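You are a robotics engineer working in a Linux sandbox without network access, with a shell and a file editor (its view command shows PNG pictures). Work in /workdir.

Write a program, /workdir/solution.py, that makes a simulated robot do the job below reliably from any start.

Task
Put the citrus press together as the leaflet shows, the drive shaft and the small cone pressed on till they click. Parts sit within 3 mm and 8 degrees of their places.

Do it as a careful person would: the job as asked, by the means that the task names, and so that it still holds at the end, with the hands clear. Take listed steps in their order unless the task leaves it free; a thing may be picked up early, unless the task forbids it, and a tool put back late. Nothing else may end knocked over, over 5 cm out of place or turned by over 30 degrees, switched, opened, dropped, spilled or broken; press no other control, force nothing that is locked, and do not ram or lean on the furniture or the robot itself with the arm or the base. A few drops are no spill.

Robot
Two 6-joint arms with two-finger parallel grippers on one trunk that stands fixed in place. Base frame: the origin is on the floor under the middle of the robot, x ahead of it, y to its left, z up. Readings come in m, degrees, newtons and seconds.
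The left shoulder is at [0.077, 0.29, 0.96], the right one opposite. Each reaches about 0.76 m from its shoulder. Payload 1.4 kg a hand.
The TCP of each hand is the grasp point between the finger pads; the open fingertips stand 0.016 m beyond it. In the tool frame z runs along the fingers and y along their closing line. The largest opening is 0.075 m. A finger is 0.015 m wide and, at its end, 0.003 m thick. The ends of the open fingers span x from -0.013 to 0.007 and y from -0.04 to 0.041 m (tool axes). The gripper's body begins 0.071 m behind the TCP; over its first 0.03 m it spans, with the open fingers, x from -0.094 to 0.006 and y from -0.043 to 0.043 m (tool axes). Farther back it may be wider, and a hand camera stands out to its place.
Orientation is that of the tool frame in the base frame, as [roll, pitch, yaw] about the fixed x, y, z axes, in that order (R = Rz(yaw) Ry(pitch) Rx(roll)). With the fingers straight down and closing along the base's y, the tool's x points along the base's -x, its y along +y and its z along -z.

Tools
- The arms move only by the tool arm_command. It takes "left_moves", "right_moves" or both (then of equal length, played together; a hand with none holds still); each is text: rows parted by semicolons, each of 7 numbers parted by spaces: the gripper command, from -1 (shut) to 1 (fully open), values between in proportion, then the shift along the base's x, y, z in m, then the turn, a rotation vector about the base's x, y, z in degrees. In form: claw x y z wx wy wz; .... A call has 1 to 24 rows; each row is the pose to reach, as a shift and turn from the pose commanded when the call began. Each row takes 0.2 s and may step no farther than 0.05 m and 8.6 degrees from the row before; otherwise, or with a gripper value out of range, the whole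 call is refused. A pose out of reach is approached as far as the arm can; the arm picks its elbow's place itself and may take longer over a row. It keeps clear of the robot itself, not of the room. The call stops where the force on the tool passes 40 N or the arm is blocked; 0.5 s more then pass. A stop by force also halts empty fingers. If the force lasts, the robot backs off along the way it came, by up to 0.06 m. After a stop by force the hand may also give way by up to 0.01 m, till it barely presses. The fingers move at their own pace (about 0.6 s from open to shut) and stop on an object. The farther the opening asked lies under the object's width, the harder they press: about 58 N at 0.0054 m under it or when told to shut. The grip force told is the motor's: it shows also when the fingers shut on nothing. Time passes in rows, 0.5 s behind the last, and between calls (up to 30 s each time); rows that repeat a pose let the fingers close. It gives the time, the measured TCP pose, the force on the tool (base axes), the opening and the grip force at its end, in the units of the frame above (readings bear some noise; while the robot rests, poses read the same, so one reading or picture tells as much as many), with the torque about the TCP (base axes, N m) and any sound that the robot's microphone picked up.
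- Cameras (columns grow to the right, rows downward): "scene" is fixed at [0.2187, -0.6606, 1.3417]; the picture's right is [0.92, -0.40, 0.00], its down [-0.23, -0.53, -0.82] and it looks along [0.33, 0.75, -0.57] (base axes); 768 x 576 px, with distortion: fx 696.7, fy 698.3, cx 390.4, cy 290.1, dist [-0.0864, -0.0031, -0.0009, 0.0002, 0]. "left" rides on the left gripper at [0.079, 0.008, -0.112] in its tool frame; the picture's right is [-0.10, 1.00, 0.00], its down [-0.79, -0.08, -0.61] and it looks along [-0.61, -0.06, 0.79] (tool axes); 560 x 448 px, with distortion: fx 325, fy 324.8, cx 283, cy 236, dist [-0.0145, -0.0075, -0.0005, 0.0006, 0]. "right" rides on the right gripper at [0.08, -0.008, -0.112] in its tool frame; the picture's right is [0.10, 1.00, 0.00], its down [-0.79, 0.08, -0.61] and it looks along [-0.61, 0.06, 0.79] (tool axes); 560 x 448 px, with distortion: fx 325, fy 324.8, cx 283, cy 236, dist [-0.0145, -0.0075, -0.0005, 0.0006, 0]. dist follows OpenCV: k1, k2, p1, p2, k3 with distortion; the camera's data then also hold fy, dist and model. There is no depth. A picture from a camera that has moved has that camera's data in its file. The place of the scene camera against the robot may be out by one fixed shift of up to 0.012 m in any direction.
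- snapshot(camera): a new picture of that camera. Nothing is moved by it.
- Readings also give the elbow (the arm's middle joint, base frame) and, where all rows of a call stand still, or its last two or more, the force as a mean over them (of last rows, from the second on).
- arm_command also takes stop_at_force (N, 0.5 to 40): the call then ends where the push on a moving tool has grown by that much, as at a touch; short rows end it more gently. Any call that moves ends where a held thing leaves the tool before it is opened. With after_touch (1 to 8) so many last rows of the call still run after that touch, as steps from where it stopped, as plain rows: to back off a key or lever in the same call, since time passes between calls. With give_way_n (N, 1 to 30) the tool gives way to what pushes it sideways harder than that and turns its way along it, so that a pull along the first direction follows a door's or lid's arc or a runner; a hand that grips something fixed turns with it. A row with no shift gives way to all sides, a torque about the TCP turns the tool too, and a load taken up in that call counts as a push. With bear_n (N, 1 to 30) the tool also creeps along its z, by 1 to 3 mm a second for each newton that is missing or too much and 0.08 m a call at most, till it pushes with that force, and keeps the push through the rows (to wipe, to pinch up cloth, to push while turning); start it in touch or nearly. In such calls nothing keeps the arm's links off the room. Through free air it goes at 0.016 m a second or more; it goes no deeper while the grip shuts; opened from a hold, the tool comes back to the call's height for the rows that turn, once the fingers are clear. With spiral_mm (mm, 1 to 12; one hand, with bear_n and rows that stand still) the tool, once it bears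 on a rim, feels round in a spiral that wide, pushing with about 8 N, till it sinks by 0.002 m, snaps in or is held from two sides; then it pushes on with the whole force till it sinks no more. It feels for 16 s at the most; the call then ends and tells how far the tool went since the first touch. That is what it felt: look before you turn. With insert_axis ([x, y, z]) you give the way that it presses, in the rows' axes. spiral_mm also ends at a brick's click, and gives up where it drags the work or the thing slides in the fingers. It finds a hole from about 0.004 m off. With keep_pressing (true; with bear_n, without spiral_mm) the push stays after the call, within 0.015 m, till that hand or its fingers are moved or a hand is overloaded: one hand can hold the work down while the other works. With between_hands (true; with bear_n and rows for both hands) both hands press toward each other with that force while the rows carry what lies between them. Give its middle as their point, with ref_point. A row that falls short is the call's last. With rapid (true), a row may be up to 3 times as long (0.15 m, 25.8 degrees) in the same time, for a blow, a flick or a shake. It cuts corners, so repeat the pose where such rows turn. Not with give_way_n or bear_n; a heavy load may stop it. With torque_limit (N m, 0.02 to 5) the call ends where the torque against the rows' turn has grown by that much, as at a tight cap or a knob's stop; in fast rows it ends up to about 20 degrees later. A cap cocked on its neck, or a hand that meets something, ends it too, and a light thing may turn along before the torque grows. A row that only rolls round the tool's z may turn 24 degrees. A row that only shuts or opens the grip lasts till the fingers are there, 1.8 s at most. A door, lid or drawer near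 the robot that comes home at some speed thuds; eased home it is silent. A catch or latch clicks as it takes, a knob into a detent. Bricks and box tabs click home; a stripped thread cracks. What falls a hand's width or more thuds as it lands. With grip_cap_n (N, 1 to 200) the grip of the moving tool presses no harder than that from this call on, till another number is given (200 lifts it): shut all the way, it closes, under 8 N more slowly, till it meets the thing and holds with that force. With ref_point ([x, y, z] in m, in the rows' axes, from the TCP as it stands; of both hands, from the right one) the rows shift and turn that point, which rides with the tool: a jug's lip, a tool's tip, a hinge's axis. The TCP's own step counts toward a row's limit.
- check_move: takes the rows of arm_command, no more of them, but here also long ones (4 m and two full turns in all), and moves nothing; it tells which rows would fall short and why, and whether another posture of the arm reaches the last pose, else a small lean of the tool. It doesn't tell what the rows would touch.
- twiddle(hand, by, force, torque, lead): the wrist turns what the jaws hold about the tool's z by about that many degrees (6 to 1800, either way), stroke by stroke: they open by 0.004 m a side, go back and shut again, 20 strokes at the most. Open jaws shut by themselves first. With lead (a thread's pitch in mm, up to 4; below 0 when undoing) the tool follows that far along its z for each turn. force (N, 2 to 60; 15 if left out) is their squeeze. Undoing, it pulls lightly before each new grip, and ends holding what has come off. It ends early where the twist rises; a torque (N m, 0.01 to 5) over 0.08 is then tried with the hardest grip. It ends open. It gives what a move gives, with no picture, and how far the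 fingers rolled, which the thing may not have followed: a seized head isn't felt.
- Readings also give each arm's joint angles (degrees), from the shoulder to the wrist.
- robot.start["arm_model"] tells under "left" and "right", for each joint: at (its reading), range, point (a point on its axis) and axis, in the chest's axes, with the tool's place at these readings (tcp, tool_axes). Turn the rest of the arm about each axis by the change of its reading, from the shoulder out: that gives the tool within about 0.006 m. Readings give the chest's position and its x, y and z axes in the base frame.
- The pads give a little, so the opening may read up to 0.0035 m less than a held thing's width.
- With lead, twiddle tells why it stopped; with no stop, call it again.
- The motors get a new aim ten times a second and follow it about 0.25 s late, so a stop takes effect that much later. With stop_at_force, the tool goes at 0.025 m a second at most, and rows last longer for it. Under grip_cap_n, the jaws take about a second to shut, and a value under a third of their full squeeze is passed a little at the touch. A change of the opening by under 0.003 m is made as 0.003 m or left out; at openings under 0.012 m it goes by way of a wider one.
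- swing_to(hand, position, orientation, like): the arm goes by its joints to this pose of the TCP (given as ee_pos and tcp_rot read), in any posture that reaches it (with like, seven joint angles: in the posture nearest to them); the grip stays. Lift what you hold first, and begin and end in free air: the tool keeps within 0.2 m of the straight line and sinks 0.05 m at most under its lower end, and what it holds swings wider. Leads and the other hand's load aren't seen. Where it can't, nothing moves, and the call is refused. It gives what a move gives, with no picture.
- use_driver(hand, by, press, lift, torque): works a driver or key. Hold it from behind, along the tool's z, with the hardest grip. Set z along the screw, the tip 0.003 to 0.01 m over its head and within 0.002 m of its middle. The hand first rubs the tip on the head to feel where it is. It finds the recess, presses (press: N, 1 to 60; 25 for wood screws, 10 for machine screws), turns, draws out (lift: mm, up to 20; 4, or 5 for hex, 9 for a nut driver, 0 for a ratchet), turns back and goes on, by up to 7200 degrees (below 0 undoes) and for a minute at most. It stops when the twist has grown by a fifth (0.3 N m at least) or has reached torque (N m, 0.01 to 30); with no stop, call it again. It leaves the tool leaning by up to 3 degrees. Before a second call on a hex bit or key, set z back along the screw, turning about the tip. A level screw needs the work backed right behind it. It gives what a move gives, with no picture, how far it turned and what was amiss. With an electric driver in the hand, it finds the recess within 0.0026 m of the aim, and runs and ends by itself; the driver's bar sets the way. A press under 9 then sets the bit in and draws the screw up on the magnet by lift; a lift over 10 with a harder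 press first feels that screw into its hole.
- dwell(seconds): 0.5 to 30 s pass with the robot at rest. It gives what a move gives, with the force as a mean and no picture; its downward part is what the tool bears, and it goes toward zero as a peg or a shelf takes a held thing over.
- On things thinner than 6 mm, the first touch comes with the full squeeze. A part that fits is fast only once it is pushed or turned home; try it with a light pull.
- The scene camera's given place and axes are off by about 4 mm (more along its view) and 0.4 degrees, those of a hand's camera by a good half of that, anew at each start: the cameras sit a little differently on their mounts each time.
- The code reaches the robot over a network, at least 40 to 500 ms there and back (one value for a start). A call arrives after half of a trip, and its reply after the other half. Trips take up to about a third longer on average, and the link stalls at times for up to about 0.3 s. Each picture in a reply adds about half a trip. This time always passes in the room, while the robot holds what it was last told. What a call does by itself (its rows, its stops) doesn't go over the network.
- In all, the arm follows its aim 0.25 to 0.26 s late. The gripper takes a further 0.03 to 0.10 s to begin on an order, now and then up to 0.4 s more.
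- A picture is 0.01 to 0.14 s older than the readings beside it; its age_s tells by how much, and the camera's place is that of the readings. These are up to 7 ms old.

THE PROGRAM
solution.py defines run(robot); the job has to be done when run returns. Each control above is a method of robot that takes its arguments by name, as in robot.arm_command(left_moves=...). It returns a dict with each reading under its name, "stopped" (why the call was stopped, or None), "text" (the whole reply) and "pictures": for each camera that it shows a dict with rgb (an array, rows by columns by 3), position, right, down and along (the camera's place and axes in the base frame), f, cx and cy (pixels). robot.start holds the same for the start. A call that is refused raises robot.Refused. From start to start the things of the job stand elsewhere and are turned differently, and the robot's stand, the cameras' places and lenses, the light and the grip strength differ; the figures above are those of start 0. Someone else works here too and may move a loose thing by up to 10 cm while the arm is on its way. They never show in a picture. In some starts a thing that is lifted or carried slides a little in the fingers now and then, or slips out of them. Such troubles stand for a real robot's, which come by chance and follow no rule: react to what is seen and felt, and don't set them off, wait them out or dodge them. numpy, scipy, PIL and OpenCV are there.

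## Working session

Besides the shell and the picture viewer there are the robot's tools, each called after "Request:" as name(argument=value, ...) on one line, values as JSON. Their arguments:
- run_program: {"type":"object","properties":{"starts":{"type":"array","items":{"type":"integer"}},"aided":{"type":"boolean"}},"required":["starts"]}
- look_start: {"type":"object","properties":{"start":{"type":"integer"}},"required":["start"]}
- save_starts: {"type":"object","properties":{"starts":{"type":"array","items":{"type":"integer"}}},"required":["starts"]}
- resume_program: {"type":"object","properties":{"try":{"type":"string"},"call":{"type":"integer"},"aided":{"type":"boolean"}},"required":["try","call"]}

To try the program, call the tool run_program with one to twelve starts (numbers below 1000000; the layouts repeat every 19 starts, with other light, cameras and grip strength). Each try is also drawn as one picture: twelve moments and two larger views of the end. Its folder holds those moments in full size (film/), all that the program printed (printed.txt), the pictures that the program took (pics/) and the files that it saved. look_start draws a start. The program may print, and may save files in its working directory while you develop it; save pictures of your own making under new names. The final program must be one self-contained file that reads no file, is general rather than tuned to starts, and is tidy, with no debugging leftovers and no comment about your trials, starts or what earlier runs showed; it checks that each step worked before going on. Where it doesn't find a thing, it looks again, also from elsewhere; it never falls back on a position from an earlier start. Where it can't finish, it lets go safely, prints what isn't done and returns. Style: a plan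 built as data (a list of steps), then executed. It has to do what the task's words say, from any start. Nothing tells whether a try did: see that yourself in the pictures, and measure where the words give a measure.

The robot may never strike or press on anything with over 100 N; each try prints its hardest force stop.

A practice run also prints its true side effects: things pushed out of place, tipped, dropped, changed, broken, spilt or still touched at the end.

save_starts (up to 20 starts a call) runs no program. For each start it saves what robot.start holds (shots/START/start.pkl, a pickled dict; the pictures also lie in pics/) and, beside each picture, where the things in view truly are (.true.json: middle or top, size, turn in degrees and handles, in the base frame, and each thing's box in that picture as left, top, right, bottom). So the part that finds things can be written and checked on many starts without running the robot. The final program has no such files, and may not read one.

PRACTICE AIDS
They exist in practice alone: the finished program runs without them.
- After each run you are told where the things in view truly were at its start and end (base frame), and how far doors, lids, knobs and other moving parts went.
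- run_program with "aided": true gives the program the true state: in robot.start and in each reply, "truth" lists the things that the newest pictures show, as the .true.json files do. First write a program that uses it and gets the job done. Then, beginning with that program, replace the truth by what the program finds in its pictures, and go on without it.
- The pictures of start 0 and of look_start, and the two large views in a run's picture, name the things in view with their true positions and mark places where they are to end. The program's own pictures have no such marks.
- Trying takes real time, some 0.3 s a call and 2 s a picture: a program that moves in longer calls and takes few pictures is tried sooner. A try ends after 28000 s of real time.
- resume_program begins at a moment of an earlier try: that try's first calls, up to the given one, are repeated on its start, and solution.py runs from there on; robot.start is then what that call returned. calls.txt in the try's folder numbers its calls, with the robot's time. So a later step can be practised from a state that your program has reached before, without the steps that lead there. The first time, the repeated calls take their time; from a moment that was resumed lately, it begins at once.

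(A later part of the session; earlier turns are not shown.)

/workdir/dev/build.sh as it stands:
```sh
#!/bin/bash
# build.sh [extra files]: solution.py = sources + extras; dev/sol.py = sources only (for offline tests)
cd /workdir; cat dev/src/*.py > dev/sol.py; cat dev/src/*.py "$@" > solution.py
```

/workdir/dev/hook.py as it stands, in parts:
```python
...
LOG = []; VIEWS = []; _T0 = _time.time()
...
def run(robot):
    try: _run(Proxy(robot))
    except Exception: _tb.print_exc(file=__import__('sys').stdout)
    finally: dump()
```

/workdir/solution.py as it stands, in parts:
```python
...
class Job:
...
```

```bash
            costs, blocked = site.costs(), np.where(site.roomy(), 0, np.inf)
            rest = cheapest(costs, there, at_seat) + blocked
            rest = np.minimum(rest, cheapest(costs, costs, rest) + blocked)
            moves.append(first_leg(costs, rest, place))
    best = min(moves, key=lambda move: move.cost)
    return best if best.cost < np.inf else None


E
cat > dev/src/60_rig.py <<'E'
# ---------------------------------------------------------------- the robot

DOWN = [0, 0, -1]


class Trouble(Exception):
    """Something went otherwise than planned; the step is taken up again from what is seen then."""


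class Rig:
    """Moves the arms and takes pictures, and keeps the belief up to date with both."""

    def __init__(self, robot):
        self.robot, self.reading = robot, robot.start
        self.belief = first_belief(robot.start)
        self.opening = dict.fromkeys(SIDE, FULL_OPENING)
        self.bounds = 0.3, 0.5, -0.1, 0.1
        self.votes = {}
        self.clicked = False

    def space(self, hand):
        return Space(self.belief, self.bounds, hand)

    def holder(self, name):
        parent = self.belief.parent.get(name)
        return parent if parent in SIDE else None

    def play(self, hand, poses, **options):
        """Moves through poses as they are read. Gives why the motion was stopped, if it was."""
        origin = read_pose(self.reading, hand)
        claw = 2 * self.opening[hand] / FULL_OPENING - 1
        for first in range(0, len(poses), 24):
            rows = [np.r_[claw, gap(origin, T) / (1, 1, 1, DEG, DEG, DEG)] for T in poses[first:first + 24]]
            moves = '; '.join(' '.join(f'{value:.5f}' for value in row) for row in rows)
            try:
                self.reading = self.robot.arm_command(**{hand + '_moves': moves}, **options)
            except self.robot.Refused as refusal:
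                raise Trouble(f'a move was refused: {refusal}') from refusal
            for side in SIDE:
                self.belief.follow(side, read_pose(self.reading, side), self.reading[side + '_grip_width'])
            self.clicked |= any(sound in str(self.reading.get('heard')) for sound in ('snap', 'click'))
            if self.reading['stopped']:
                break
            origin = poses[first + len(rows) - 1]
        return self.reading['stopped']

    def stay(self, hand, rows, **options):
        return self.play(hand, [read_pose(self.reading, hand)] * rows, **options)

    def set_fingers(self, hand, opening):
        self.opening[hand] = opening
        self.stay(hand, 6)

    def travel(self, hand, goal):
        """Takes the arm to the given joint readings over everything in the way."""
        space = self.space(hand)
        way, slack = space.route(goal, max(self.belief.opening[hand], self.opening[hand]))
        if slack < -3 * MM:
            raise Trouble(f'there is no free way for the {hand} arm')
        stride = (22 if space.load else 35) * MM
        for corner in way[1:]:
            joints = self.belief.joints[hand]
            if np.abs(corner - joints).max() > 0.5:
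                poses = [link_poses(hand, q)[-1] for q in space.between(joints, corner, stride, 6)]
                if self.play(hand, poses + poses[-1:]):
                    raise Trouble(self.reading['stopped'])

    def slide(self, hand, step, stride=10 * MM):
        """Moves the TCP straight by a true shift and turn. Gives how much of that the arm still owes."""
        before, start = self.belief.where(hand), read_pose(self.reading, hand)
        whole = gap(start, link_poses(hand, self.belief.reading_for(hand, moved(before, step)))[-1])
        count = int(max(np.linalg.norm(whole[:3]) / stride, np.linalg.norm(whole[3:]) / (3 * DEG))) + 1
        if self.play(hand, [moved(start, share * whole) for share in np.r_[np.arange(1, count + 1) / count, 1]]):
            raise Trouble(self.reading['stopped'])
        return step - gap(before, self.belief.where(hand))

    def rise(self, hand, height):
        """Takes the hand straight up, as far as its joints let it."""
        tcp = self.belief.where(hand)
        heights = [h for h in np.linspace(height, 0, 9) if joint_room(self.belief.reading_for(hand, raised(tcp, h))) > 0]
        if heights and heights[0] > MM:
            self.slide(hand, np.r_[heights[0] * Z, 0, 0, 0])

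    def miss(self, name, goal):
        """How far a frame is from a pose: sideways and upward in mm, and turned in degrees."""
        step = gap(goal, self.belief.where(name))
        return np.array([np.linalg.norm(step[:2]) / MM, step[2] / MM, np.linalg.norm(step[3:]) / DEG])

    def way_to(self, hand, name, goal):
        """The hand's shift and turn that takes the named frame, its own or its load's, to the goal."""
        return gap(self.belief.where(hand), goal @ self.belief.where(hand, name))

    def bring(self, hand, name, goal, within, tries=4):
        """Corrects the soft arm till the frame is at the goal. A height that is good enough is left as it is."""
        for _ in range(tries):
            miss = self.miss(name, goal)
            if all(np.abs(miss) <= within):
                break
            self.slide(hand, self.way_to(hand, name, raised(goal, miss[1] * MM * (abs(miss[1]) <= within[1]))))

    def thread(self, hand, name, goal, height):
        """Moves a frame along the upright through the goal, to a height in mm over it. False if it is held up."""
        owed = np.zeros(6)
        sense = np.sign(height - self.miss(name, goal)[1])
        while (left := sense * (height - (now := self.miss(name, goal)[1]))) > 1:
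            owed[2] = sense * max(sense * owed[2], 0)
            if abs(owed[2]) > 13 * MM:
                return False
            steering = 0.6 * self.way_to(hand, name, raised(goal, now * MM))
            if np.linalg.norm(owed[:2]) > 4 * MM or np.linalg.norm(owed[3:]) > 2.5 * DEG:
                steering = -0.3 * owed * (1, 1, 0, 1, 1, 1)
            stride = np.clip(left - 5, min(left + 0.5, 5), 10)
            owed += self.slide(hand, steering + np.r_[sense * stride * MM * Z, 0, 0, 0], 5 * MM)
        return True

    def press(self, hand, force, **options):
        self.stay(hand, 10, bear_n=force, insert_axis=DOWN, **options)

    def ease(self, hand):
        """Takes the push off what the hand bears on; the soft arm would plunge on letting go."""
        for _ in range(6):
            force = np.array(self.reading.get(hand + '_mean force', self.reading[hand + '_wrist_force']))
            if force[2] < 2.2:
                break
            self.slide(hand, np.r_[force * (0.2, 0.2, 1.7) * MM, 0, 0, 0])

    def look(self, camera):
        return View(camera, self.robot.snapshot(camera=camera)['pictures'][camera])

    def track(self, view, leave_out=()):
        """Fits all known things to a picture. Gives the quality for each one that should be in it."""
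        belief = self.belief
        if view.camera in SIDE and view.camera not in map(self.holder, belief.things()):
            fitted, quality = view.fit(belief, view.camera)
            belief = fitted if quality and quality > TRACKED else belief
        outlines = {name: view.outline(belief, name) for name in belief.things() if name not in leave_out}
        names = sorted((name for name in outlines if outlines[name]),
                       key=lambda name: -outlines[name].weights.sum() * SHARPNESS[name] ** 3)
        best = None
        for first in range(min(3, len(names))):
            result, seen = belief, {}
            for name in 2 * (names[first:] + names[:first]):
                if seen.get(name, 0) < TRACKED:
                    fitted, quality = view.fit(result, name)
                    seen[name] = quality or 0.0
                    result = fitted if seen[name] >= TRACKED else result
            good = [quality for quality in seen.values() if quality >= TRACKED]
            if best is None or sum(good) > best[0]:
                best = sum(good), result, seen
            if len(good) >= min(3, 0.6 * len(names)) and np.mean(good) > 0.8:
                break
        _, self.belief, seen = best or (0, belief, {})
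        return seen

    def refit(self, view, name, doubt):
        """Fits a thing again on the guess that it has shifted. Gives the quality."""
        trial = self.belief.copy()
        trial.loosen(name, doubt)
        fitted, quality = view.fit(trial, name)
        quality = (quality or 0.0) * view.colour_fit(fitted, name)
        if quality >= TRACKED:
            self.belief = fitted
        return quality

    def vote(self, view, name):
        """Counts what a picture tells of a thing's heading, and turns the belief if it is outvoted."""
        self.votes[name] = self.votes.get(name, 0) + view.heading_votes(self.belief, name)
        error = wrap(self.votes[name].argmax() * HEADING_STEP - heading(self.belief.where(name)), HEADINGS[name][0])
        if abs(error) > 1.5 * HEADING_STEP:
            self.belief.respin(name, error)
            self.belief.loosen(name, variance(0.5, 0, 0, 6))
            self.refit(view, name, variance(0, 0, 0, 0))

    def search(self, view, name, perches=()):
        """Seeks a thing in one picture: all over the table, and on the perches (parent, pose, doubt)."""
        belief = self.belief.copy()
        belief.forget(name)
        results = [view.try_at(belief, name, *perch) for perch in perches] + [view.find(belief, name)]
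        fitted, quality = max(results, key=lambda result: result[1] or 0)
        if not quality or quality < FOUND:
            return False
        self.belief = fitted
        self.votes.pop(name, None)
        return True


E
cat > dev/src/70_job.py <<'E'
# ---------------------------------------------------------------- the job

NEEDED = ['base', 'shaft holder'] + [step.part for step in PLAN]
SWEEP = [(0.42, 0), (0.3, -0.13), (0.3, 0.08), (0.55, -0.15), (0.55, 0.08)]
HOVER = 14 * MM
ATTEMPTS = 7


@dataclass
class Target:
    """Where a held part is to go: a pose in a frame (None for the room), and the close fits on the way down."""
    frame: str
    local: np.ndarray
    gates: tuple = ()
    clicks: bool = False


def viewing_pose(target, distance, yaw, slant):
    """The TCP pose from which the hand's camera sees the target at that distance and slant from the vertical."""
    sight = carry(turn(Z, yaw) @ turn(Y, -slant), -Z)
    return hand_pose(target - distance * sight, yaw, slant - 20) @ pose((-0.079, 0, 0.112))


class Job:
    def __init__(self, robot):
        self.rig = Rig(robot)
        self.done = []
        self.step = None
        self.failed = []            # (hand, yaw) of the grips on this step's part that came to nothing
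        self.heading_known = True
        self.origin = None          # where this step's part was taken from

    def where(self, name, frame=None):
        return self.rig.belief.where(name, frame)

    def top(self):
        """The height of the press as it stands."""
        return max(self.where(name)[2, 3] + SHAPES[name].height for name in ['base'] + self.done)

    def park(self, hand):
        goal = joints_for(hand, hand_pose((0.25, 0.45 * SIDE[hand], 0.97), 30 * SIDE[hand], 10))
        if np.abs(goal - self.rig.belief.joints[hand]).max() > 5:
            self.rig.travel(hand, goal)

    # ------------------------------------------------------------ finding things

    def missing(self):
        return [name for name in NEEDED if not self.rig.belief.knows(name) and name not in self.done]

    def perches(self, name):
        """Where a thing may be other than on the table."""
        knows, found = self.rig.belief.knows, []
        if name == 'drive shaft' and knows('shaft holder'):
            found.append(('shaft holder', pose(5 * MM * Z), variance(0.7, 0.3, 0.7, 8)))
        if self.step and name == self.step.part and self.origin and knows('base'):
            heights = np.arange(self.step.seat * MM, self.top() - TABLE + 6 * MM, 9 * MM)
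            found += [('base', pose(height * Z), variance(2, 4, 6, 8)) for height in heights]
        return found

    def observe(self, view, leave_out=()):
        """Takes in a picture: tracks the known things, notes those that are gone, and seeks the missing ones."""
        rig = self.rig
        seen = rig.track(view, leave_out)
        for name, quality in seen.items():
            if quality < TRACKED and rig.belief.parent.get(name, '') is None and view.bare(rig.belief, name) > 0.15:
                seen[name] = rig.refit(view, name, LYING_LOOSE)
                if seen[name] < TRACKED and not rig.search(view, name) and view.bare(rig.belief, name) > 0.5:
                    rig.belief.forget(name)
                if name == 'shaft holder' and rig.belief.parent.get('drive shaft') == name:
                    rig.belief.forget('drive shaft')
        for name in SHARPNESS:
            wanted = name in self.missing() or name == 'yoghurt dome' and not self.step and not rig.belief.knows(name)
            if wanted and rig.search(view, name, self.perches(name)):
                seen[name] = 1.0
        for name in HEADINGS:
            if seen.get(name, 0) >= TRACKED and rig.belief.knows(name) and rig.belief.parent[name] in (None, 'shaft holder'):
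                rig.vote(view, name)
        self.enclose()
        return seen

    def enclose(self):
        """Sets the bounds round the things on the table. Once the work has begun they only grow."""
        rig = self.rig
        corners = [np.reshape(rig.bounds, (2, 2)).T] * bool(self.step)
        corners += [self.where(name)[:2, 3] + SHAPES[name].radius * np.array([[-1], [1]])
                    for name in NEEDED if rig.belief.parent.get(name, '') is None]
        if corners:
            (near, right), (far, left) = np.vstack(corners).min(0), np.vstack(corners).max(0)
            rig.bounds = near, far, right, left

    def view_from(self, hand, target):
        """Takes a hand's camera to a free place from which it sees the target, and looks."""
        rig = self.rig
        self.park(OTHER[hand])
        space = rig.space(hand)
        for yaw, slant in ((yaw, slant) for yaw in (65, 50, 35, 80) for slant in (42, 35, 50, 28)):
            joints = rig.belief.reading_for(hand, viewing_pose(target, 0.31, -SIDE[hand] * yaw, slant))
            if joint_room(joints) > 6 and space.slack(joints, FULL_OPENING) > 25 * MM:
                rig.travel(hand, joints)
                return self.observe(rig.look(hand))
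        return {}

    def seek(self):
        """Looks from one place after another till nothing is missing."""
        busy = self.step and self.rig.holder(self.step.part)
        for spot, hand in ((spot, hand) for spot in SWEEP for hand in SIDE if hand != busy):
            if self.missing():
                self.view_from(hand, np.r_[spot, TABLE + 0.04])
            if self.missing():
                self.observe(self.rig.look('scene'))

    def survey(self):
        for camera in ('scene', 'left', 'right'):
            self.observe(View(camera, self.rig.robot.start['pictures'][camera]))
        if not self.rig.belief.knows('base'):
            self.seek()
        for hand in SIDE:
            if self.rig.belief.knows('base'):
                self.view_from(hand, self.where('base')[:3, 3] + 0.04 * Z)

    # ------------------------------------------------------------ taking a part

    def seat(self, spin=0):
        return Target('base', pose(self.step.seat * MM * Z, spin * DEG * Z), self.step.gates, self.step.clicks)

    def goal(self, target):
        return upright(self.where(target.frame) @ target.local)

    def headroom(self, target):
        """How far over the target a part hangs free."""
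        if target.frame == 'base':
            return self.top() - self.goal(target)[2, 3] + HOVER
        return LIFT if target.frame else 2 * HOVER

    def site(self, target):
        return Site(self.rig.belief, self.rig.bounds, self.step, self.goal(target), self.headroom(target))

    def present_place(self):
        frame = self.rig.belief.parent[self.step.part]
        return Target(frame, self.where(self.step.part, frame), (17,) if frame == 'shaft holder' else ())

    def sight(self, hand, expected):
        """Looks at the part that the hand is about to take."""
        part = self.step.part
        seen = self.observe(self.rig.look(hand))
        if not self.rig.belief.knows(part) or any(self.rig.miss(part, expected)[[0, 2]] > (25, 25)):
            raise Trouble('it is not where it was')
        if seen.get(part, TRACKED) < 0.7 * TRACKED:
            self.rig.belief.forget(part)
            raise Trouble('it does not look as it should')

    def pick(self, move):
        rig, step, hand = self.rig, self.step, move.hand
        start = self.where(step.part)

        def stance(height):
            return raised(upright(self.where(step.part)) @ move.grasp, height)

        crest = self.top() if rig.belief.parent[step.part] == 'base' else 0
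        over = max(crest - start[2, 3], SHAPES[step.part].height) - step.tip * MM
        self.park(OTHER[hand])
        rig.opening[hand] = open_width(step)
        rig.travel(hand, rig.belief.reading_for(hand, stance(over + 28 * MM)))
        self.sight(hand, start)
        self.failed.append((hand, heading(stance(0) @ turn(Y, 180))))
        rig.bring(hand, hand, stance(over + 14 * MM), (1.5, 5, 1.5))
        rig.bring(hand, hand, stance(8 * MM), (3, 3, 2), 2)
        self.sight(hand, start)
        rig.bring(hand, hand, stance(0), (0.8, 0.9, 1.5))
        rig.set_fingers(hand, step.shut * MM)
        if abs(rig.belief.opening[hand] / MM + 1.5 - step.width) > 3.5:
            raise Trouble('the fingers missed it')
        place = self.present_place()
        self.origin = place if place.frame != 'base' else self.origin
        rig.votes.pop(step.part, None)
        rig.belief.grip(step.part, hand)
        if place.frame:
            rig.belief.loosen(place.frame, variance(1.5, 0, 0, 0))
            if not rig.thread(hand, step.part, self.goal(place), (self.headroom(place) - 10 * MM) / MM):
                raise Trouble('it is stuck')
        rig.rise(hand, 15 * MM if place.frame else LIFT)
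        self.watch()

    def fetch(self):
        """Gets the part into a hand, in a grip from which it can go to its seat."""
        rig, step = self.rig, self.step
        for _ in range(4):
            self.seek()
            if not (rig.belief.knows(step.part) and rig.belief.knows('base')):
                raise Trouble('it or the base is nowhere to be seen')
            lift = max(LIFT, self.headroom(self.present_place()))
            move = next_move(rig.belief, rig.bounds, step, self.site(self.seat()), lift, self.heading_known, self.failed)
            if move is None:
                raise Trouble('no grip takes it to its seat')
            self.pick(move)
            if move.stop is None:
                return
            self.put(Target(None, move.stop))
            self.failed = []
        raise Trouble('it is still not in a good grip')

    def watch(self):
        """Looks at the held part and what lies round it. Gives the quality with which each thing was seen."""
        rig, step = self.rig, self.step
        hand, belief = rig.holder(step.part), rig.belief
        squashed = step.shut and rig.reading[hand + '_gripper_force'] < 4
        if not squashed:
            belief.loosen(step.part, belief.sliding(step.part, 0.4, 0.8))
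        view = rig.look(hand)
        seen = self.observe(view, [step.part] * bool(squashed))
        quality = view.fit(rig.belief, step.part)[1] if squashed else seen.get(step.part)
        if (quality or 0) < 0.85 * TRACKED:
            quality = rig.refit(view, step.part, rig.belief.sliding(step.part, 4, 10))
        empty = rig.belief.opening[hand] < (step.width - 6) * MM
        if empty or quality < TRACKED and step.shut and view.colour_fit(rig.belief, step.part) < 0.3:
            rig.belief.forget(step.part)
            raise Trouble('it slipped out of the fingers')
        return seen

    def inspect(self):
        """Shows the part's underside to the other hand's camera, to learn the socket's heading."""
        rig, part = self.rig, self.step.part
        hand = rig.holder(part)
        other, side = OTHER[hand], SIDE[hand]
        rig.travel(hand, rig.belief.reading_for(hand, hand_pose((0.37, 0.05 * side, 1.04), -65 * side, 76)))
        self.watch()
        for distance in (0.24, 0.28):
            tcp = hand_pose((0, 0, 0), 75 * side, 70)
            tcp[:3, 3] = self.where(part)[:3, 3] - carry(tcp @ rig.belief.local[other + ' lens'], distance * Z)
            rig.travel(other, rig.belief.reading_for(other, tcp))
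            view = rig.look(other)
            spin = view.socket_heading(rig.belief, part) if rig.track(view).get(part, 0) >= TRACKED else None
            if spin is not None:
                rig.belief.respin(part, spin)
                self.heading_known = True
                return self.park(other)
        self.park(other)
        raise Trouble('its socket cannot be made out')

    # ------------------------------------------------------------ placing a part

    def easiest(self, target, spins):
        """The target, turned by that one of the spins at which the present grip does best; None if none will do."""
        hand = self.rig.holder(self.step.part)
        site, grasp = self.site(target), self.where(hand, self.step.part)
        cost, spin = min((site.cost(hand, turn(Z, spin) @ grasp, -1.5 * MM), spin) for spin in spins)
        return replace(target, local=target.local @ turn(Z, spin)) if cost < np.inf else None

    def aim(self, target):
        """Looks at the held part and at what it is to go on."""
        seen = self.watch()
        marks = ['base'] + self.done if target.frame == 'base' else [target.frame] * bool(target.frame)
        if marks and max(seen.get(name, 0) for name in marks) < TRACKED:
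            self.rig.belief.forget(target.frame)
            raise Trouble(f'the {target.frame} is not where it was')

    def pass_gate(self, target, gate):
        rig, part = self.rig, self.step.part
        hand = rig.holder(part)
        rig.thread(hand, part, self.goal(target), gate + 7)
        self.aim(target)
        rig.bring(hand, part, raised(self.goal(target), (gate + 4) * MM), (0.6, 1.5, 1.2), 5)
        if rig.thread(hand, part, self.goal(target), gate - 4):
            return
        rig.press(hand, 4, spiral_mm=3)
        rig.ease(hand)
        if rig.miss(part, self.goal(target))[1] > gate - 3:
            raise Trouble('it does not find its way in')

    def push_home(self, target):
        """Presses harder and harder till the part clicks, or sits if it has no catch."""
        rig, part = self.rig, self.step.part
        hand = rig.holder(part)
        rig.thread(hand, part, self.goal(target), 3)
        for force in (6, 12, 18, 24, 30) if target.clicks else (3, 7, 12):
            rig.press(hand, force)
            home = rig.clicked if target.clicks else rig.miss(part, self.goal(target))[1] < 1.5
            if home:
                break
        rig.ease(hand)
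        if target.frame:
            rig.belief.loosen(target.frame, variance(1, 0, 0, 0.5))
        if not home and not target.clicks:
            self.watch()
            home = rig.miss(part, self.goal(target))[1] < 2.5
        if not home:
            raise Trouble('it does not go home')

    def put(self, target):
        """Carries the held part to the target, seats it and lets go."""
        rig, step = self.rig, self.step
        hand = rig.holder(step.part)
        self.park(OTHER[hand])
        hover = raised(self.goal(target), self.headroom(target))
        rig.travel(hand, rig.belief.reading_for(hand, hover @ self.where(hand, step.part)))
        self.aim(target)
        if np.linalg.norm(self.goal(target)[:2, 3] - hover[:2, 3]) > 25 * MM:
            raise Trouble(f'the {target.frame} is not where it was')
        rig.bring(hand, step.part, raised(self.goal(target), self.headroom(target)), (2, 5, 2), 3)
        rig.clicked = False
        for gate in target.gates:
            self.pass_gate(target, gate)
        self.push_home(target)
        spin = heading(inverse(self.goal(target)) @ self.where(step.part))
        rig.set_fingers(hand, open_width(step))
        doubt = variance(0.5, 2, 2, 3) if target.frame else variance(2.5, 0.2, 0.1, 3)
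        rig.belief.put(step.part, target.frame, target.local @ turn(Z, spin), doubt)
        self.withdraw(hand)

    def withdraw(self, hand):
        """Lifts a hand, with its load, clear of what it stands at."""
        rig, tcp = self.rig, self.where(hand)
        lowest = min([tcp[2, 3] - 18 * MM] + [self.where(name)[2, 3] for name in NEEDED if rig.holder(name) == hand])
        tops = [self.where(name)[2, 3] + SHAPES[name].height for name in rig.belief.things() if not rig.holder(name)
                and np.linalg.norm(self.where(name)[:2, 3] - tcp[:2, 3]) < SHAPES[name].radius + 50 * MM]
        rig.rise(hand, max(tops + [TABLE + 50 * MM]) + 25 * MM - lowest)

    def seated(self):
        """Whether the part is believed to sit in its place."""
        step = self.step
        if self.rig.belief.parent.get(step.part) != 'base':
            return False
        T = self.where(step.part, 'base')
        askew = abs(wrap(heading(T), step.period)) if step.period > TURN else 0
        return np.hypot(*T[:2, 3]) < 2.5 * MM and abs(T[2, 3] / MM - step.seat) < 2.5 and tilt(T) < 5 and askew < 6

    def check(self, hand):
        """Looks whether the part sits, if need be from elsewhere too."""
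        rig, part = self.rig, self.step.part
        seen = self.observe(rig.look(hand))
        for viewer in (OTHER[hand], hand):
            if seen.get(part, 0) >= TRACKED and self.seated():
                return
            if rig.belief.knows(part):
                seen = self.view_from(viewer, self.where(part)[:3, 3])
        if seen.get(part, 0) < TRACKED:
            rig.belief.forget(part)
        if not self.seated():
            raise Trouble('it does not sit in its place')

    def set_aside(self):
        """Sets the held part down where it was taken from, or on a free spot."""
        rig = self.rig
        spots = [Target(None, spot) for spot in free_spots(rig.belief, rig.bounds, self.step.part)]
        for target in [self.origin] + spots:
            if target.frame is None or rig.belief.knows(target.frame):
                target = self.easiest(target, YAWS[self.site(target).roomy()] if target.frame is None else YAWS)
                if target:
                    return self.put(target)
        raise Trouble('there is no place to set it down')

    def mount(self):
        """Puts the held part in its seat and checks it."""
        step = self.step
        hand = self.rig.holder(step.part)
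        self.seek()
        if not self.rig.belief.knows('base'):
            raise Trouble('the base is nowhere to be seen')
        if step.socket:
            self.inspect()
        target = self.easiest(self.seat(), range(0, 360, step.period))
        if target is None:
            self.set_aside()
            raise Trouble('it needs another grip')
        self.put(target)
        self.check(hand)

    # ------------------------------------------------------------ working through the plan

    def recover(self):
        """After trouble, gets both hands free of whatever they touch."""
        rig = self.rig
        for hand in SIDE:
            if self.where(hand)[2, 3] < TABLE + 0.2:
                rig.ease(hand)
                if rig.holder(self.step.part) != hand:
                    rig.set_fingers(hand, open_width(self.step))
                self.withdraw(hand)
        if rig.holder(self.step.part):
            self.watch()

    def carry_out(self, step):
        """Works at one step till it is seen to be done. Gives whether it is."""
        self.step, self.failed, self.origin, self.heading_known = step, [], None, not step.socket
        for attempt in range(ATTEMPTS):
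            try:
                if attempt:
                    self.recover()
                    self.seek()
                if step.clicks or not self.seated():
                    if not self.rig.holder(step.part):
                        self.fetch()
                    self.mount()
                self.done.append(step.part)
                return True
            except Trouble as trouble:
                print(f'{step.part}: {trouble}')
        return False

    def finish(self):
        """Sets down what is still held, and clears both hands."""
        if self.step and self.rig.holder(self.step.part):
            with suppress(Trouble):
                self.recover()
            with suppress(Trouble):
                if self.rig.holder(self.step.part):
                    self.set_aside()
        for hand in SIDE:
            with suppress(Trouble):
                self.park(hand)


def run(robot):
    job = Job(robot)
    with suppress(Trouble):
        job.survey()
    for step in PLAN:
        if not job.carry_out(step):
            break
    job.finish()
    left = [step.part for step in PLAN if step.part not in job.done]
    print('Not done: ' + ', '.join(left) if left else 'The citrus press is together.')
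E
python - <<'E'
def sub(f,a,b):
    s=open(f).read(); assert a in s,(f,a); open(f,'w').write(s.replace(a,b))
f='dev/src/10_math.py'
sub(f,"from dataclasses import dataclass\n","from contextlib import suppress\nfrom dataclasses import dataclass, replace\n")
sub(f,'''def carry(T, points):''','''def gap(start, end):
    """The shift and the turn from one pose to another, in the room's axes."""
    return np.r_[end[:3, 3] - start[:3, 3], rotvec(end @ inverse(start))]


def moved(T, step):
    return pose(T[:3, 3] + step[:3], step[3:]) @ pose(rotvec=rotvec(T))


def raised(T, height):
    return pose(height * Z) @ T


def carry(T, points):''')
sub(f,'''def tilt(T):''','''def upright(T):
    return pose(T[:3, 3], heading(T) * DEG * Z)


def tilt(T):''')
f='dev/src/30_belief.py'
sub(f,'''    def shifted(self, errors):''','''    def respin(self, name, degrees):
        """Turns a frame about its own axis."""
        change = np.eye(len(self.cov))
        change[self.slot[name], self.slot[name]] = adjoint(turn(Z, -degrees))
        self.local[name], self.cov = self.local[name] @ turn(Z, degrees), change @ self.cov @ change.T

    def grip(self, name, hand):
        """Lets a thing ride with the hand, whose fingers have centred it between them."""
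        self.attach(name, hand)
        local = self.local[name] = self.local[name].copy()
        pinch = local[:3, 3] + local[:3, 2] * (inverse(local) @ PINCH)[2, 3]
        local[1, 3] -= pinch[1]
        self.loosen(name, variance(0.3, 0.3, 0.7, 1.5))

    def sliding(self, name, shift, pivot):
        """The doubt that comes of a held thing's sliding and pivoting between the pads."""
        change = adjoint(inverse(self.local[name]) @ PINCH)
        spreads = [shift * MM, 0.3 * MM, shift * MM, 0.2 * DEG, pivot * DEG, 0.2 * DEG]
        return change @ np.diag(np.square(spreads)) @ change.T

    def shifted(self, errors):''')
sub(f,"SAG = variance","PINCH = pose((0.002, 0, 0.01))\nSAG = variance")
f='dev/src/40_vision.py'
sub(f,'''        shares = [self.colour_share(belief, name, colour, MM * np.vstack(
            [arc(r, z, 0, 330, 12) for r in np.linspace(inner, outer, 3)])) for colour, inner, outer, z in SLICES[name]]
''','''        shares = [self.colour_share(belief, name, colour, slice_points(*disc)) for colour, *disc in SLICES[name]]
''')
sub(f,'''    def heading_votes(self''','''    def bare(self, belief, name):
        """How much bare table shows where a thing should be."""
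        wood, count = self.colour_share(belief, name, 'wood', slice_points(*SLICES[name][0][1:]))
        return wood * min(1, count / 16)

    def socket_heading(self, belief, name):
        """The heading of the dark square in a thing's underside, from its fourth moment; None if there is none."""
        spots = np.add.outer(*np.outer((1, 1j), np.arange(-11, 11.1, 0.25)))
        points = np.dstack([spots.real, spots.imag, np.zeros(spots.shape)]) * MM
        green = self.sample(self.image, self.pixel(carry(belief.where(name, self.lens), points)))[..., 1]
        dark = ((np.percentile(green, 60) - green) / (np.percentile(green, 60) - green.min() + 1) * 1.4 - 0.2).clip(0, 1)
        area = dark.sum() / 16
        moment = (dark * (spots - np.average(spots, weights=dark + 1e-9)) ** 4).sum() / 16
        return np.angle(-moment) / 4 / DEG if 60 < area < 160 and abs(moment) > area ** 3 / 150 else None

    def heading_votes(self''')
sub(f,'''def peaks(score''','''def slice_points(inner, outer, height):
    return MM * np.vstack([arc(r, height, 0, 330, 12) for r in np.linspace(inner, outer, 3)])


def peaks(score''')
sub(f,"np.arange(-0.45, 0.6, CELL)","np.arange(-0.42, 0.42, CELL)")
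sub(f,'''            if other != name and belief.parent[other] is None and {name, other} != {'drive shaft', 'shaft holder'}:''','''            if other != name and belief.parent[other] is None:''')
E
cat > dev/hook.py <<'E'


# ---- development hook
import pickle as _pk, time as _time, traceback as _tb
np.set_printoptions(precision=1, suppress=True, linewidth=200)
LOG = []; VIEWS = []; _T0 = _time.time()
_STD = ('t:', 'left_', 'right_', 'chest', 'left joints allow', 'right joints allow')
class Proxy:
    def __init__(s, r): s.r = r; s.start = r.start; s.Refused = r.Refused; LOG.append(('start', {}, r.start))
    def __getattr__(s, name):
        def call(**kw):
            out = getattr(s.r, name)(**kw); LOG.append((name, kw, out))
            if name != 'snapshot':
                extra = [l for l in out['text'].split('\n') if not l.startswith(_STD)]
                opt = {k: v for k, v in kw.items() if not k.endswith('_moves') and k != 'insert_axis'}
                h = 'left' if 'left_moves' in kw else 'right'
                if extra or opt: say(h[0], opt, 'F', out[h + '_wrist_force'], 'w', out[h + '_grip_width'], out[h + '_gripper_force'], extra or '')
            return out
        return call
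def say(*a): print('#%d' % (len(LOG) - 1), *a, flush=True)
def short(n): return n.split()[-1][:3] + n[0]
def _wrap(cls, name, after=None, before=None):
    f = getattr(cls, name)
    def g(s, *a, **k):
        if before: before(s, *a, **k)
        r = f(s, *a, **k)
        if after: after(s, r, *a, **k)
        return r
    setattr(cls, name, g)
_track = Rig.track
def _t(s, view, *a, **k):
    before = s.belief.copy(); seen = _track(s, view, *a, **k)
    VIEWS.append((len(LOG) - 1, view.camera, view.data, before, s.belief.copy()))
    say(' v%d' % (len(VIEWS) - 1), view.camera[0], ' '.join('%s %.2f(%.1f)' % (short(n), q, 1000 * np.linalg.norm(s.belief.where(n, view.lens)[:3, 3] - before.where(n, view.lens)[:3, 3])) for n, q in seen.items()))
    return seen
Rig.track = _t
def rel(job, a, b):
    if not job.rig.belief.knows(a) or (b and not job.rig.belief.knows(b)): return '?'
    T = job.where(a, b); return '%s in %s: %s tilt %.1f head %.1f' % (short(a), b, T[:3, 3] * 1000, tilt(T), heading(T))
def inhand(job):
    p = job.step.part; h = job.rig.holder(p); T = job.where(p, h)
    return 'in hand %s lean %.1f w %.1f f %.1f' % (T[:3, 3] * 1000, np.arctan2(-T[0, 2], -T[2, 2]) / DEG, job.rig.belief.opening[h] * 1000, job.rig.reading[h + '_gripper_force'])
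_wrap(Rig, 'search', lambda s, r, view, name, *a: (r or len(VIEWS) > 3) and say('  search', view.camera[0], name, r and (s.belief.parent[name], s.belief.where(name)[:3, 3] * 1000)))
_wrap(Rig, 'refit', lambda s, r, view, name, *a: say('  refit', name, '%.2f' % r))
_wrap(Rig, 'thread', lambda s, r, hand, name, goal, h: say('  thread', h, r, s.miss(name, goal)))
_wrap(Job, 'watch', lambda s, r: say('  ', inhand(s)))
_wrap(Job, 'pick', before=lambda s, m: say('PICK', s.step.part, m.hand, 'cost %.1f' % m.cost, 'yaw %d lean %d' % (heading(s.where(s.step.part) @ m.grasp @ turn(Y, 180)), 180 - tilt(m.grasp)), 'stop', None if m.stop is None else (m.stop[:2, 3] * 1000, round(heading(m.stop)))))
_wrap(Job, 'push_home', lambda s, r, t: say('  home', s.rig.miss(s.step.part, s.goal(t))))
_wrap(Job, 'inspect', lambda s, r: say('  socket', rel(s, s.step.part, s.rig.holder(s.step.part))))
_wrap(Job, 'survey', lambda s, r: (say('SURVEY', np.array(s.rig.bounds) * 1000, rel(s, 'base', None), s.missing()), checkpoint(s, 'survey')))
_wrap(Job, 'carry_out', lambda s, r, step: (say('DONE' if r else 'FAILED', rel(s, step.part, 'base'), 't %.0f real %.0f' % (s.rig.reading['t'], _time.time() - _T0)), checkpoint(s, short(step.part))))
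def dump():
    _pk.dump((LOG, [(i, c, d, x.__dict__, y.__dict__) for i, c, d, x, y in VIEWS]), open('log.pkl', 'wb'))
def checkpoint(job, tag):
    r = job.rig; n = max(i for i, l in enumerate(LOG) if l[0] != 'snapshot')
    _pk.dump((r.belief.__dict__, {k: v for k, v in r.__dict__.items() if k not in ('robot', 'belief')}, job.done), open('cp_%s_%d.pkl' % (tag, n), 'wb'))
def restore(robot, path):
    b, rd, done = _pk.load(open(path, 'rb')); job = Job.__new__(Job); job.done = done; job.step = None
    r = job.rig = Rig.__new__(Rig); r.belief = Belief(); r.belief.__dict__ = b; r.__dict__.update(rd); r.robot = robot; return job
_run = run
def run(robot):
    try: _run(Proxy(robot))
    except Exception: _tb.print_exc(file=__import__('sys').stdout)
    finally: dump()
E
python - <<'E'
s=open('dev/dv.py').read()
s=s.replace("def load(run): return pickle.load(open(sorted(glob.glob(f'/workdir/runs/{run}*/log.pkl'))[0],'rb'))","""import functools
@functools.lru_cache(2)
def _log(run): return pickle.load(open(sorted(glob.glob(f'/workdir/runs/{run}*/log.pkl'))[0],'rb'))
def load(run): d=_log(run); return d[0] if isinstance(d,tuple) else d""")
s=s.replace("V=pickle.load(open(sorted(glob.glob(f'/workdir/runs/{run}*/views.pkl'))[0],'rb')); out=[]","d=_log(run); V=d[1] if isinstance(d,tuple) else pickle.load(open(sorted(glob.glob(f'/workdir/runs/{run}*/views.pkl'))[0],'rb')); out=[]")
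s=s.replace("return b,(max(p[0]+r for p,r in c)+0.012,","return b,(min(p[0]-r for p,r in c),max(p[0]+r for p,r in c),")
open('dev/dv.py','w').write(s)
E
dev/build.sh dev/hook.py
cat > tmp/p1.py <<'E'
import sys; sys.path.insert(0,'dev')
from dv import *
class R: pass
for s in map(int,sys.argv[1:]):
    b,bounds=true_belief(s); out=[]; t0=time.time(); job=Job.__new__(Job); job.rig=R(); job.rig.belief=b; job.rig.bounds=bounds; job.done=[]
    for st in PLAN:
        job.step=st; o=short(st.part)+':'
        for k in range(4):
            m=next_move(b,bounds,st,job.site(job.seat()),LIFT,not st.socket,[])
            if m is None: o+='NONE'; break
            o+='%s%d/%d %.1f'%(m.hand[0],heading(b.where(st.part)@m.grasp@turn(Y,180)),180-tilt(m.grasp)+.5,m.cost)
            if m.stop is None: break
            o+=' via(%d,%d,%d) '%(*(m.stop[:2,3]*1000),heading(m.stop)); b.put(st.part,None,m.stop,LYING_LOOSE)
        out.append(o); b.put(st.part,'base',pose(st.seat*MM*Z),LYING_LOOSE); job.done.append(st.part)
    print(s,'%.0fs'%(time.time()-t0),' | '.join(out),flush=True)
E
(python tmp/p1.py 0 2 8 6 > tmp/o1 2>&1 &  python tmp/p1.py 7 10 11 12 > tmp/o2 2>&1; wait); cat tmp/o1 tmp/o2
```

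```text
0 13s shad:r31/36 2.5 | rins:r19/36 2.8 | jugj:l-25/36 6.6 via(392,-1,-59) r45/36 2.0 | strs:r28/36 2.3 | wipw:r37/36 2.6 | cons:r14/36 3.0 | conl:r25/36 2.2 | covd:r15/50 2.7
2 16s shad:r65/22 1.7 | rins:r38/36 2.7 | jugj:l50/36 3.9 | strs:r14/22 1.5 | wipw:r29/22 1.9 | cons:r71/22 1.7 | conl:r51/22 1.4 | covd:r6/22 1.6
8 21s shad:r96/22 2.3 | rins:NONE | jugj:l-40/22 1.8 | strs:r19/22 1.6 | wipw:l-67/22 1.9 | cons:l-77/22 1.8 | conl:l-91/22 1.7 | covd:r22/22 1.4
6 20s shad:r54/22 1.6 | rins:r35/36 2.8 | jugj:l-25/22 4.8 via(366,-35,14) r135/22 2.1 | strs:r18/22 1.7 | wipw:r51/22 1.6 | cons:r68/22 1.8 | conl:l-60/36 1.9 | covd:r15/29 1.6
7 16s shad:l-68/22 1.8 | rins:l-149/43 4.5 | jugj:l50/22 2.5 | strs:r18/22 1.5 | wipw:l-36/22 1.5 | cons:l-65/22 1.7 | conl:l-84/22 2.1 | covd:l-55/29 1.7
10 15s shad:r35/22 1.8 | rins:r58/36 2.6 | jugj:l4/29 6.5 via(548,60,-30) r44/36 2.5 | strs:r29/22 1.6 | wipw:r44/22 1.7 | cons:r48/22 1.6 | conl:r27/22 1.2 | covd:r17/36 2.1
11 14s shad:l-28/43 2.4 | rins:r67/43 3.3 | jugj:l-9/29 7.3 via(378,26,-59) r59/43 3.0 | strs:r16/43 2.4 | wipw:r42/43 2.9 | cons:r20/50 3.0 | conl:r39/43 2.1 | covd:r29/50 2.7
12 15s shad:l-20/29 1.9 | rins:r34/36 2.7 | jugj:l-25/29 6.8 via(464,118,135) l-75/36 2.7 | strs:r37/36 2.4 | wipw:l37/36 3.0 | cons:l-31/36 2.2 | conl:l-29/36 2.0 | covd:l-47/43 2.4
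```

```bash
cd /workdir
grep -c . solution.py
```

```text
1485
```

Request:
run_program(starts=[2,0])

```text
start 2: the program ran to its end; ended at 677 s after 374 calls; force stops 0; side effects: none; picture: runs/010_start2/film.png
truly, at the start (base frame, m): citrus press base middle [0.462, -0.083, 0.772], turned -88.0 degrees; seal ring middle [0.35, -0.049, 0.745], turned 114.0 degrees; juice jug middle [0.529, 0.08, 0.766], turned 50.0 degrees; pulp strainer middle [0.527, -0.222, 0.752], turned -91.0 degrees; pulp wiper middle [0.378, 0.079, 0.753], turned -105.0 degrees; large cone middle [0.283, -0.127, 0.765], turned 172.0 degrees; dust cover middle [0.391, -0.218, 0.787], turned -83.0 degrees; drive shaft middle [0.272, 0.107, 0.79], turned -114.0 degrees; small cone middle [0.259, -0.007, 0.759], turned 131.0 degrees; shaft holder middle [0.272, 0.107, 0.751], turned -114.0 degrees; clear dome middle [0.485, 0.255, 0.782], turned -90.0 degrees; green jar lid middle [0.315, 0.33, 0.746], turned -90.0 degrees; leaflet middle [0.669, -0.065, 0.885], turned -90.0 degrees; red jar lid middle [0.315, 0.42, 0.746], turned -90.0 degrees
truly, at the end (base frame, m): pulp strainer middle [0.463, -0.083, 0.847], turned -74.0 degrees; pulp wiper middle [0.463, -0.083, 0.855], turned -87.0 degrees; dust cover middle [0.463, -0.084, 0.899], turned -67.0 degrees; drive shaft middle [0.463, -0.083, 0.836], turned -178.0 degrees; small cone middle [0.463, -0.083, 0.887], turned 93.0 degrees; shaft holder middle [0.272, 0.105, 0.751], turned -114.0 degrees; leaflet middle [0.669, 0.475, 0.885], turned -90.0 degrees
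 r strs 0.82(0.3) cons 0.84(0.5) wipw 0.96(0.4) basb 0.76(0.4) domy 0.87(1.5) jugj 1.01(0.4)
#301 DONE cons in base: [  0.1   0.2 128.5] tilt 1.5 head 89.8 t 558 real 778
#301 PICK large cone right cost 1.5 yaw 45 lean 22 stop None
#303  v53 r basb 0.88(3.0) conl 0.89(3.2) covd 0.92(3.2) hols 1.07(2.9) jugj 0.72(3.0) domy 1.05(2.2)
#306  v54 r conl 0.76(0.3) covd 0.64(0.5) basb 0.89(0.5) hols 1.03(0.8) jugj 0.60(0.5)
#311  v55 r conl 0.86(0.5) covd 0.92(0.6) basb 0.95(0.8) hols 1.12(1.1) jugj 0.64(0.8)
#311    in hand [ 5.1  0.2 19. ] lean 20.4 w 56.3 f 57.3
#314  v56 r strs 0.78(1.6) cons 0.84(1.5) conl 0.82(0.4) wipw 0.88(1.6) domy 0.90(2.6) basb 0.60(2.1) jugj 0.95(1.8)
#314    in hand [ 5.4 -0.1 18.8] lean 20.6 w 56.3 f 57.5
#319   thread 27 True [ 2.2 26.8  0.4]
#320  v57 r strs 0.79(0.7) cons 0.53(0.6) conl 0.80(0.2) wipw 0.78(0.7) basb 0.76(0.9) domy 0.87(1.3) jugj 1.25(0.8)
#320    in hand [ 5.6 -0.1 18.7] lean 20.9 w 56.3 f 57.0
#326   thread 16 True [ 0.3 14.8  0.3]
#329   thread 3 True [1.  1.6 0.2]
#330 r {'bear_n': 3} F [1.1, 0.8, 5.0] w 0.0563 56.6 
#331   home [ 1.1 -0.4  0.5]
#334  v58 r strs 0.78(1.0) conl 1.00(1.2) domy 0.92(1.2) wipw 0.87(0.9) jugj 0.87(0.9)
#334 DONE conl in base: [ -0.1   0.3 131.4] tilt 1.0 head 75.3 t 613 real 861
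#334 PICK dust cover right cost 1.4 yaw 15 lean 22 stop None
#337  v59 r basb 0.80(4.1) strs 0.88(3.8) covd 1.01(3.9) rins 0.32(4.0) wipw 0.57(3.8) conl 0.98(3.8) jugj 0.84(3.9) domy 0.65(4.4)
#341  v60 r basb 0.75(0.7) covd 0.92(0.7) strs 0.90(0.6) rins 0.32(0.7) jugj 0.83(0.7) wipw 0.54(0.6) domy 0.80(0.8)
#348  v61 r basb 0.75(0.5) covd 0.95(0.4) strs 0.87(0.4) rins 0.33(0.4) wipw 0.54(0.4) conl 0.93(0.4) jugj 0.80(0.4) domy 0.68(0.7) cons 0.00(0.3)
#348    in hand [35.3  0.5 91.2] lean 22.2 w 20.4 f 56.9
#352  v62 r covd 0.93(0.2) strs 0.54(1.5) conl 0.75(1.4) domy 0.95(1.4)
#352    in hand [35.4  0.4 91.2] lean 22.3 w 20.4 f 56.9
#359   thread 17 True [ 1.8 17.5  0.2]
#360  v63 r strs 0.45(0.9) covd 0.96(0.2) conl 0.71(0.9) wipw 0.48(0.9) domy 0.89(1.6)
#360    in hand [35.5  0.2 91.3] lean 22.3 w 20.3 f 57.0
#365   thread 6 True [0.1 6.6 0.3]
#367   thread 3 True [0.6 2.  0.2]
#368 r {'bear_n': 3} F [2.2, 0.3, 4.9] w 0.0203 57.3 
#369 r {'bear_n': 7} F [3.4, 1.0, 7.4] w 0.0203 57.2 
#370   home [1.2 2.7 0.4]
#373  v64 r strs 0.39(0.4) covd 1.13(1.7) conl 0.66(0.5) domy 0.89(0.8) wipw 0.36(0.4)
#373 DONE covd in base: [  0.6   0.1 111. ] tilt 0.5 head 105.0 t 672 real 952
The citrus press is together.

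start 0: the program ran to its end; ended at 1339 s after 552 calls; force stops 0; side effects: none; picture: runs/010_start0/film.png
truly, at the start (base frame, m): citrus press base middle [0.596, -0.067, 0.772], turned -90.0 degrees; seal ring middle [0.397, -0.221, 0.745], turned -131.0 degrees; juice jug middle [0.629, 0.08, 0.766], turned 50.0 degrees; pulp strainer middle [0.629, -0.205, 0.752], turned -91.0 degrees; pulp wiper middle [0.478, 0.041, 0.753], turned -98.0 degrees; large cone middle [0.352, -0.139, 0.765], turned 25.0 degrees; dust cover middle [0.5, -0.202, 0.787], turned -90.0 degrees; drive shaft middle [0.402, 0.128, 0.79], turned -88.0 degrees; small cone middle [0.486, -0.058, 0.759], turned 45.0 degrees; shaft holder middle [0.402, 0.128, 0.751], turned -88.0 degrees; green jar lid middle [0.415, 0.33, 0.746], turned -90.0 degrees; clear dome middle [0.585, 0.255, 0.782], turned -90.0 degrees; red jar lid middle [0.415, 0.42, 0.746], turned -90.0 degrees
truly, at the end (base frame, m): citrus press base middle [0.604, -0.071, 0.772], turned -82.0 degrees; seal ring middle [0.603, -0.071, 0.795], turned -108.0 degrees; juice jug middle [0.604, -0.077, 0.816], turned -85.0 degrees; pulp strainer middle [0.603, -0.071, 0.847], turned -95.0 degrees; pulp wiper middle [0.604, -0.071, 0.855], turned -84.0 degrees; large cone middle [0.604, -0.07, 0.896], turned 25.0 degrees; dust cover middle [0.506, -0.199, 0.787], turned -91.0 degrees; drive shaft middle [0.604, -0.071, 0.836], turned -82.0 degrees; orange yoghurt jar middle [0.478, 0.68, 0.773], turned -90.0 degrees; yoghurt maker middle [0.58, 0.475, 0.766], turned -90.0 degrees; blue yoghurt jar middle [0.56, 0.635, 0.773], turned -90.0 degrees; shaft holder middle [0.402, 0.126, 0.751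], turned -88.0 degrees; clear dome middle [0.585, 0.255, 0.782], turned -90.0 degrees
85  v151 s domy 0.47(0.0)
#485   search s base False
#487  v152 l hols 0.98(1.8) covd 0.41(3.0) domy 1.39(0.8)
#487   search l base False
#488  v153 s domy 0.77(0.0)
#488   search s base False
#490  v154 l covd 0.69(3.1)
#490   search l base False
#491  v155 s domy 0.81(0.0)
#491   search s base False
#493  v156 l 
#493   search l base False
#494  v157 s domy 0.82(0.0)
#494   search s base False
#496  v158 l hols 1.13(1.2)
#496   search l base False
#497  v159 s domy 0.81(0.0)
#497   search s base False
#499  v160 l covd 0.42(0.0)
#499   search l base False
#500  v161 s domy 0.51(0.0)
#500   search s base False
#502  v162 l hols 0.96(1.6) covd 0.41(1.7) domy 1.40(0.6)
#502   search l base False
#503  v163 s domy 0.74(0.0)
#503   search s base False
dust cover: the base is nowhere to be seen
#505  v164 r covd 0.96(0.3)
#505   search r base False
#505    in hand [66.9  0.1 69.2] lean 49.2 w 20.2 f 57.7
#507  v165 l covd 0.43(0.0)
#507   search l base False
#508  v166 s domy 0.78(0.0)
#508   search s base False
#510  v167 l 
#510   search l base False
#511  v168 s domy 0.78(0.0)
#511   search s base False
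#513  v169 l hols 1.12(1.0)
#513   search l base False
#514  v170 s domy 0.83(0.0)
#514   search s base False
#516  v171 l covd 0.42(0.0)
#516   search l base False
#517  v172 s domy 0.43(0.0)
#517   search s base False
#519  v173 l hols 0.96(1.5) covd 0.42(2.4) domy 1.37(1.0)
#519   search l base False
#520  v174 s domy 0.78(0.0)
#520   search s base False
#522  v175 l covd 0.53(0.0)
#522   search l base False
#523  v176 s domy 0.76(0.0)
#523   search s base False
#525  v177 l 
#525   search l base False
#526  v178 s domy 0.85(0.0)
#526   search s base False
#528  v179 l hols 1.14(0.7)
#528   search l base False
#529  v180 s domy 0.81(0.0)
#529   search s base False
#531  v181 l covd 0.38(0.0)
#531   search l base False
#532  v182 s domy 0.66(0.0)
#532   search s base False
#534  v183 l hols 1.00(1.9) covd 0.37(2.3) domy 1.37(1.2)
#534   search l base False
#535  v184 s domy 0.79(0.0)
#535   search s base False
dust cover: the base is nowhere to be seen
#535 FAILED ? t 1291 real 2349
#537  v185 r covd 0.97(0.2)
#537   search r base False
#537    in hand [66.8  0.1 69.4] lean 49.0 w 20.2 f 58.3
#542  v186 r domy 0.73(8.7) covd 0.80(0.2)
#542   search r base False
#542    in hand [66.7 -0.  69.6] lean 48.9 w 20.2 f 57.7
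#547   thread 3 True [0.8 2.3 0.4]
#548 r {'bear_n': 3} F [-0.2, -0.4, 3.2] w 0.0202 58.1 
#549   home [ 8.5 -1.   1.5]
Not done: dust cover
```

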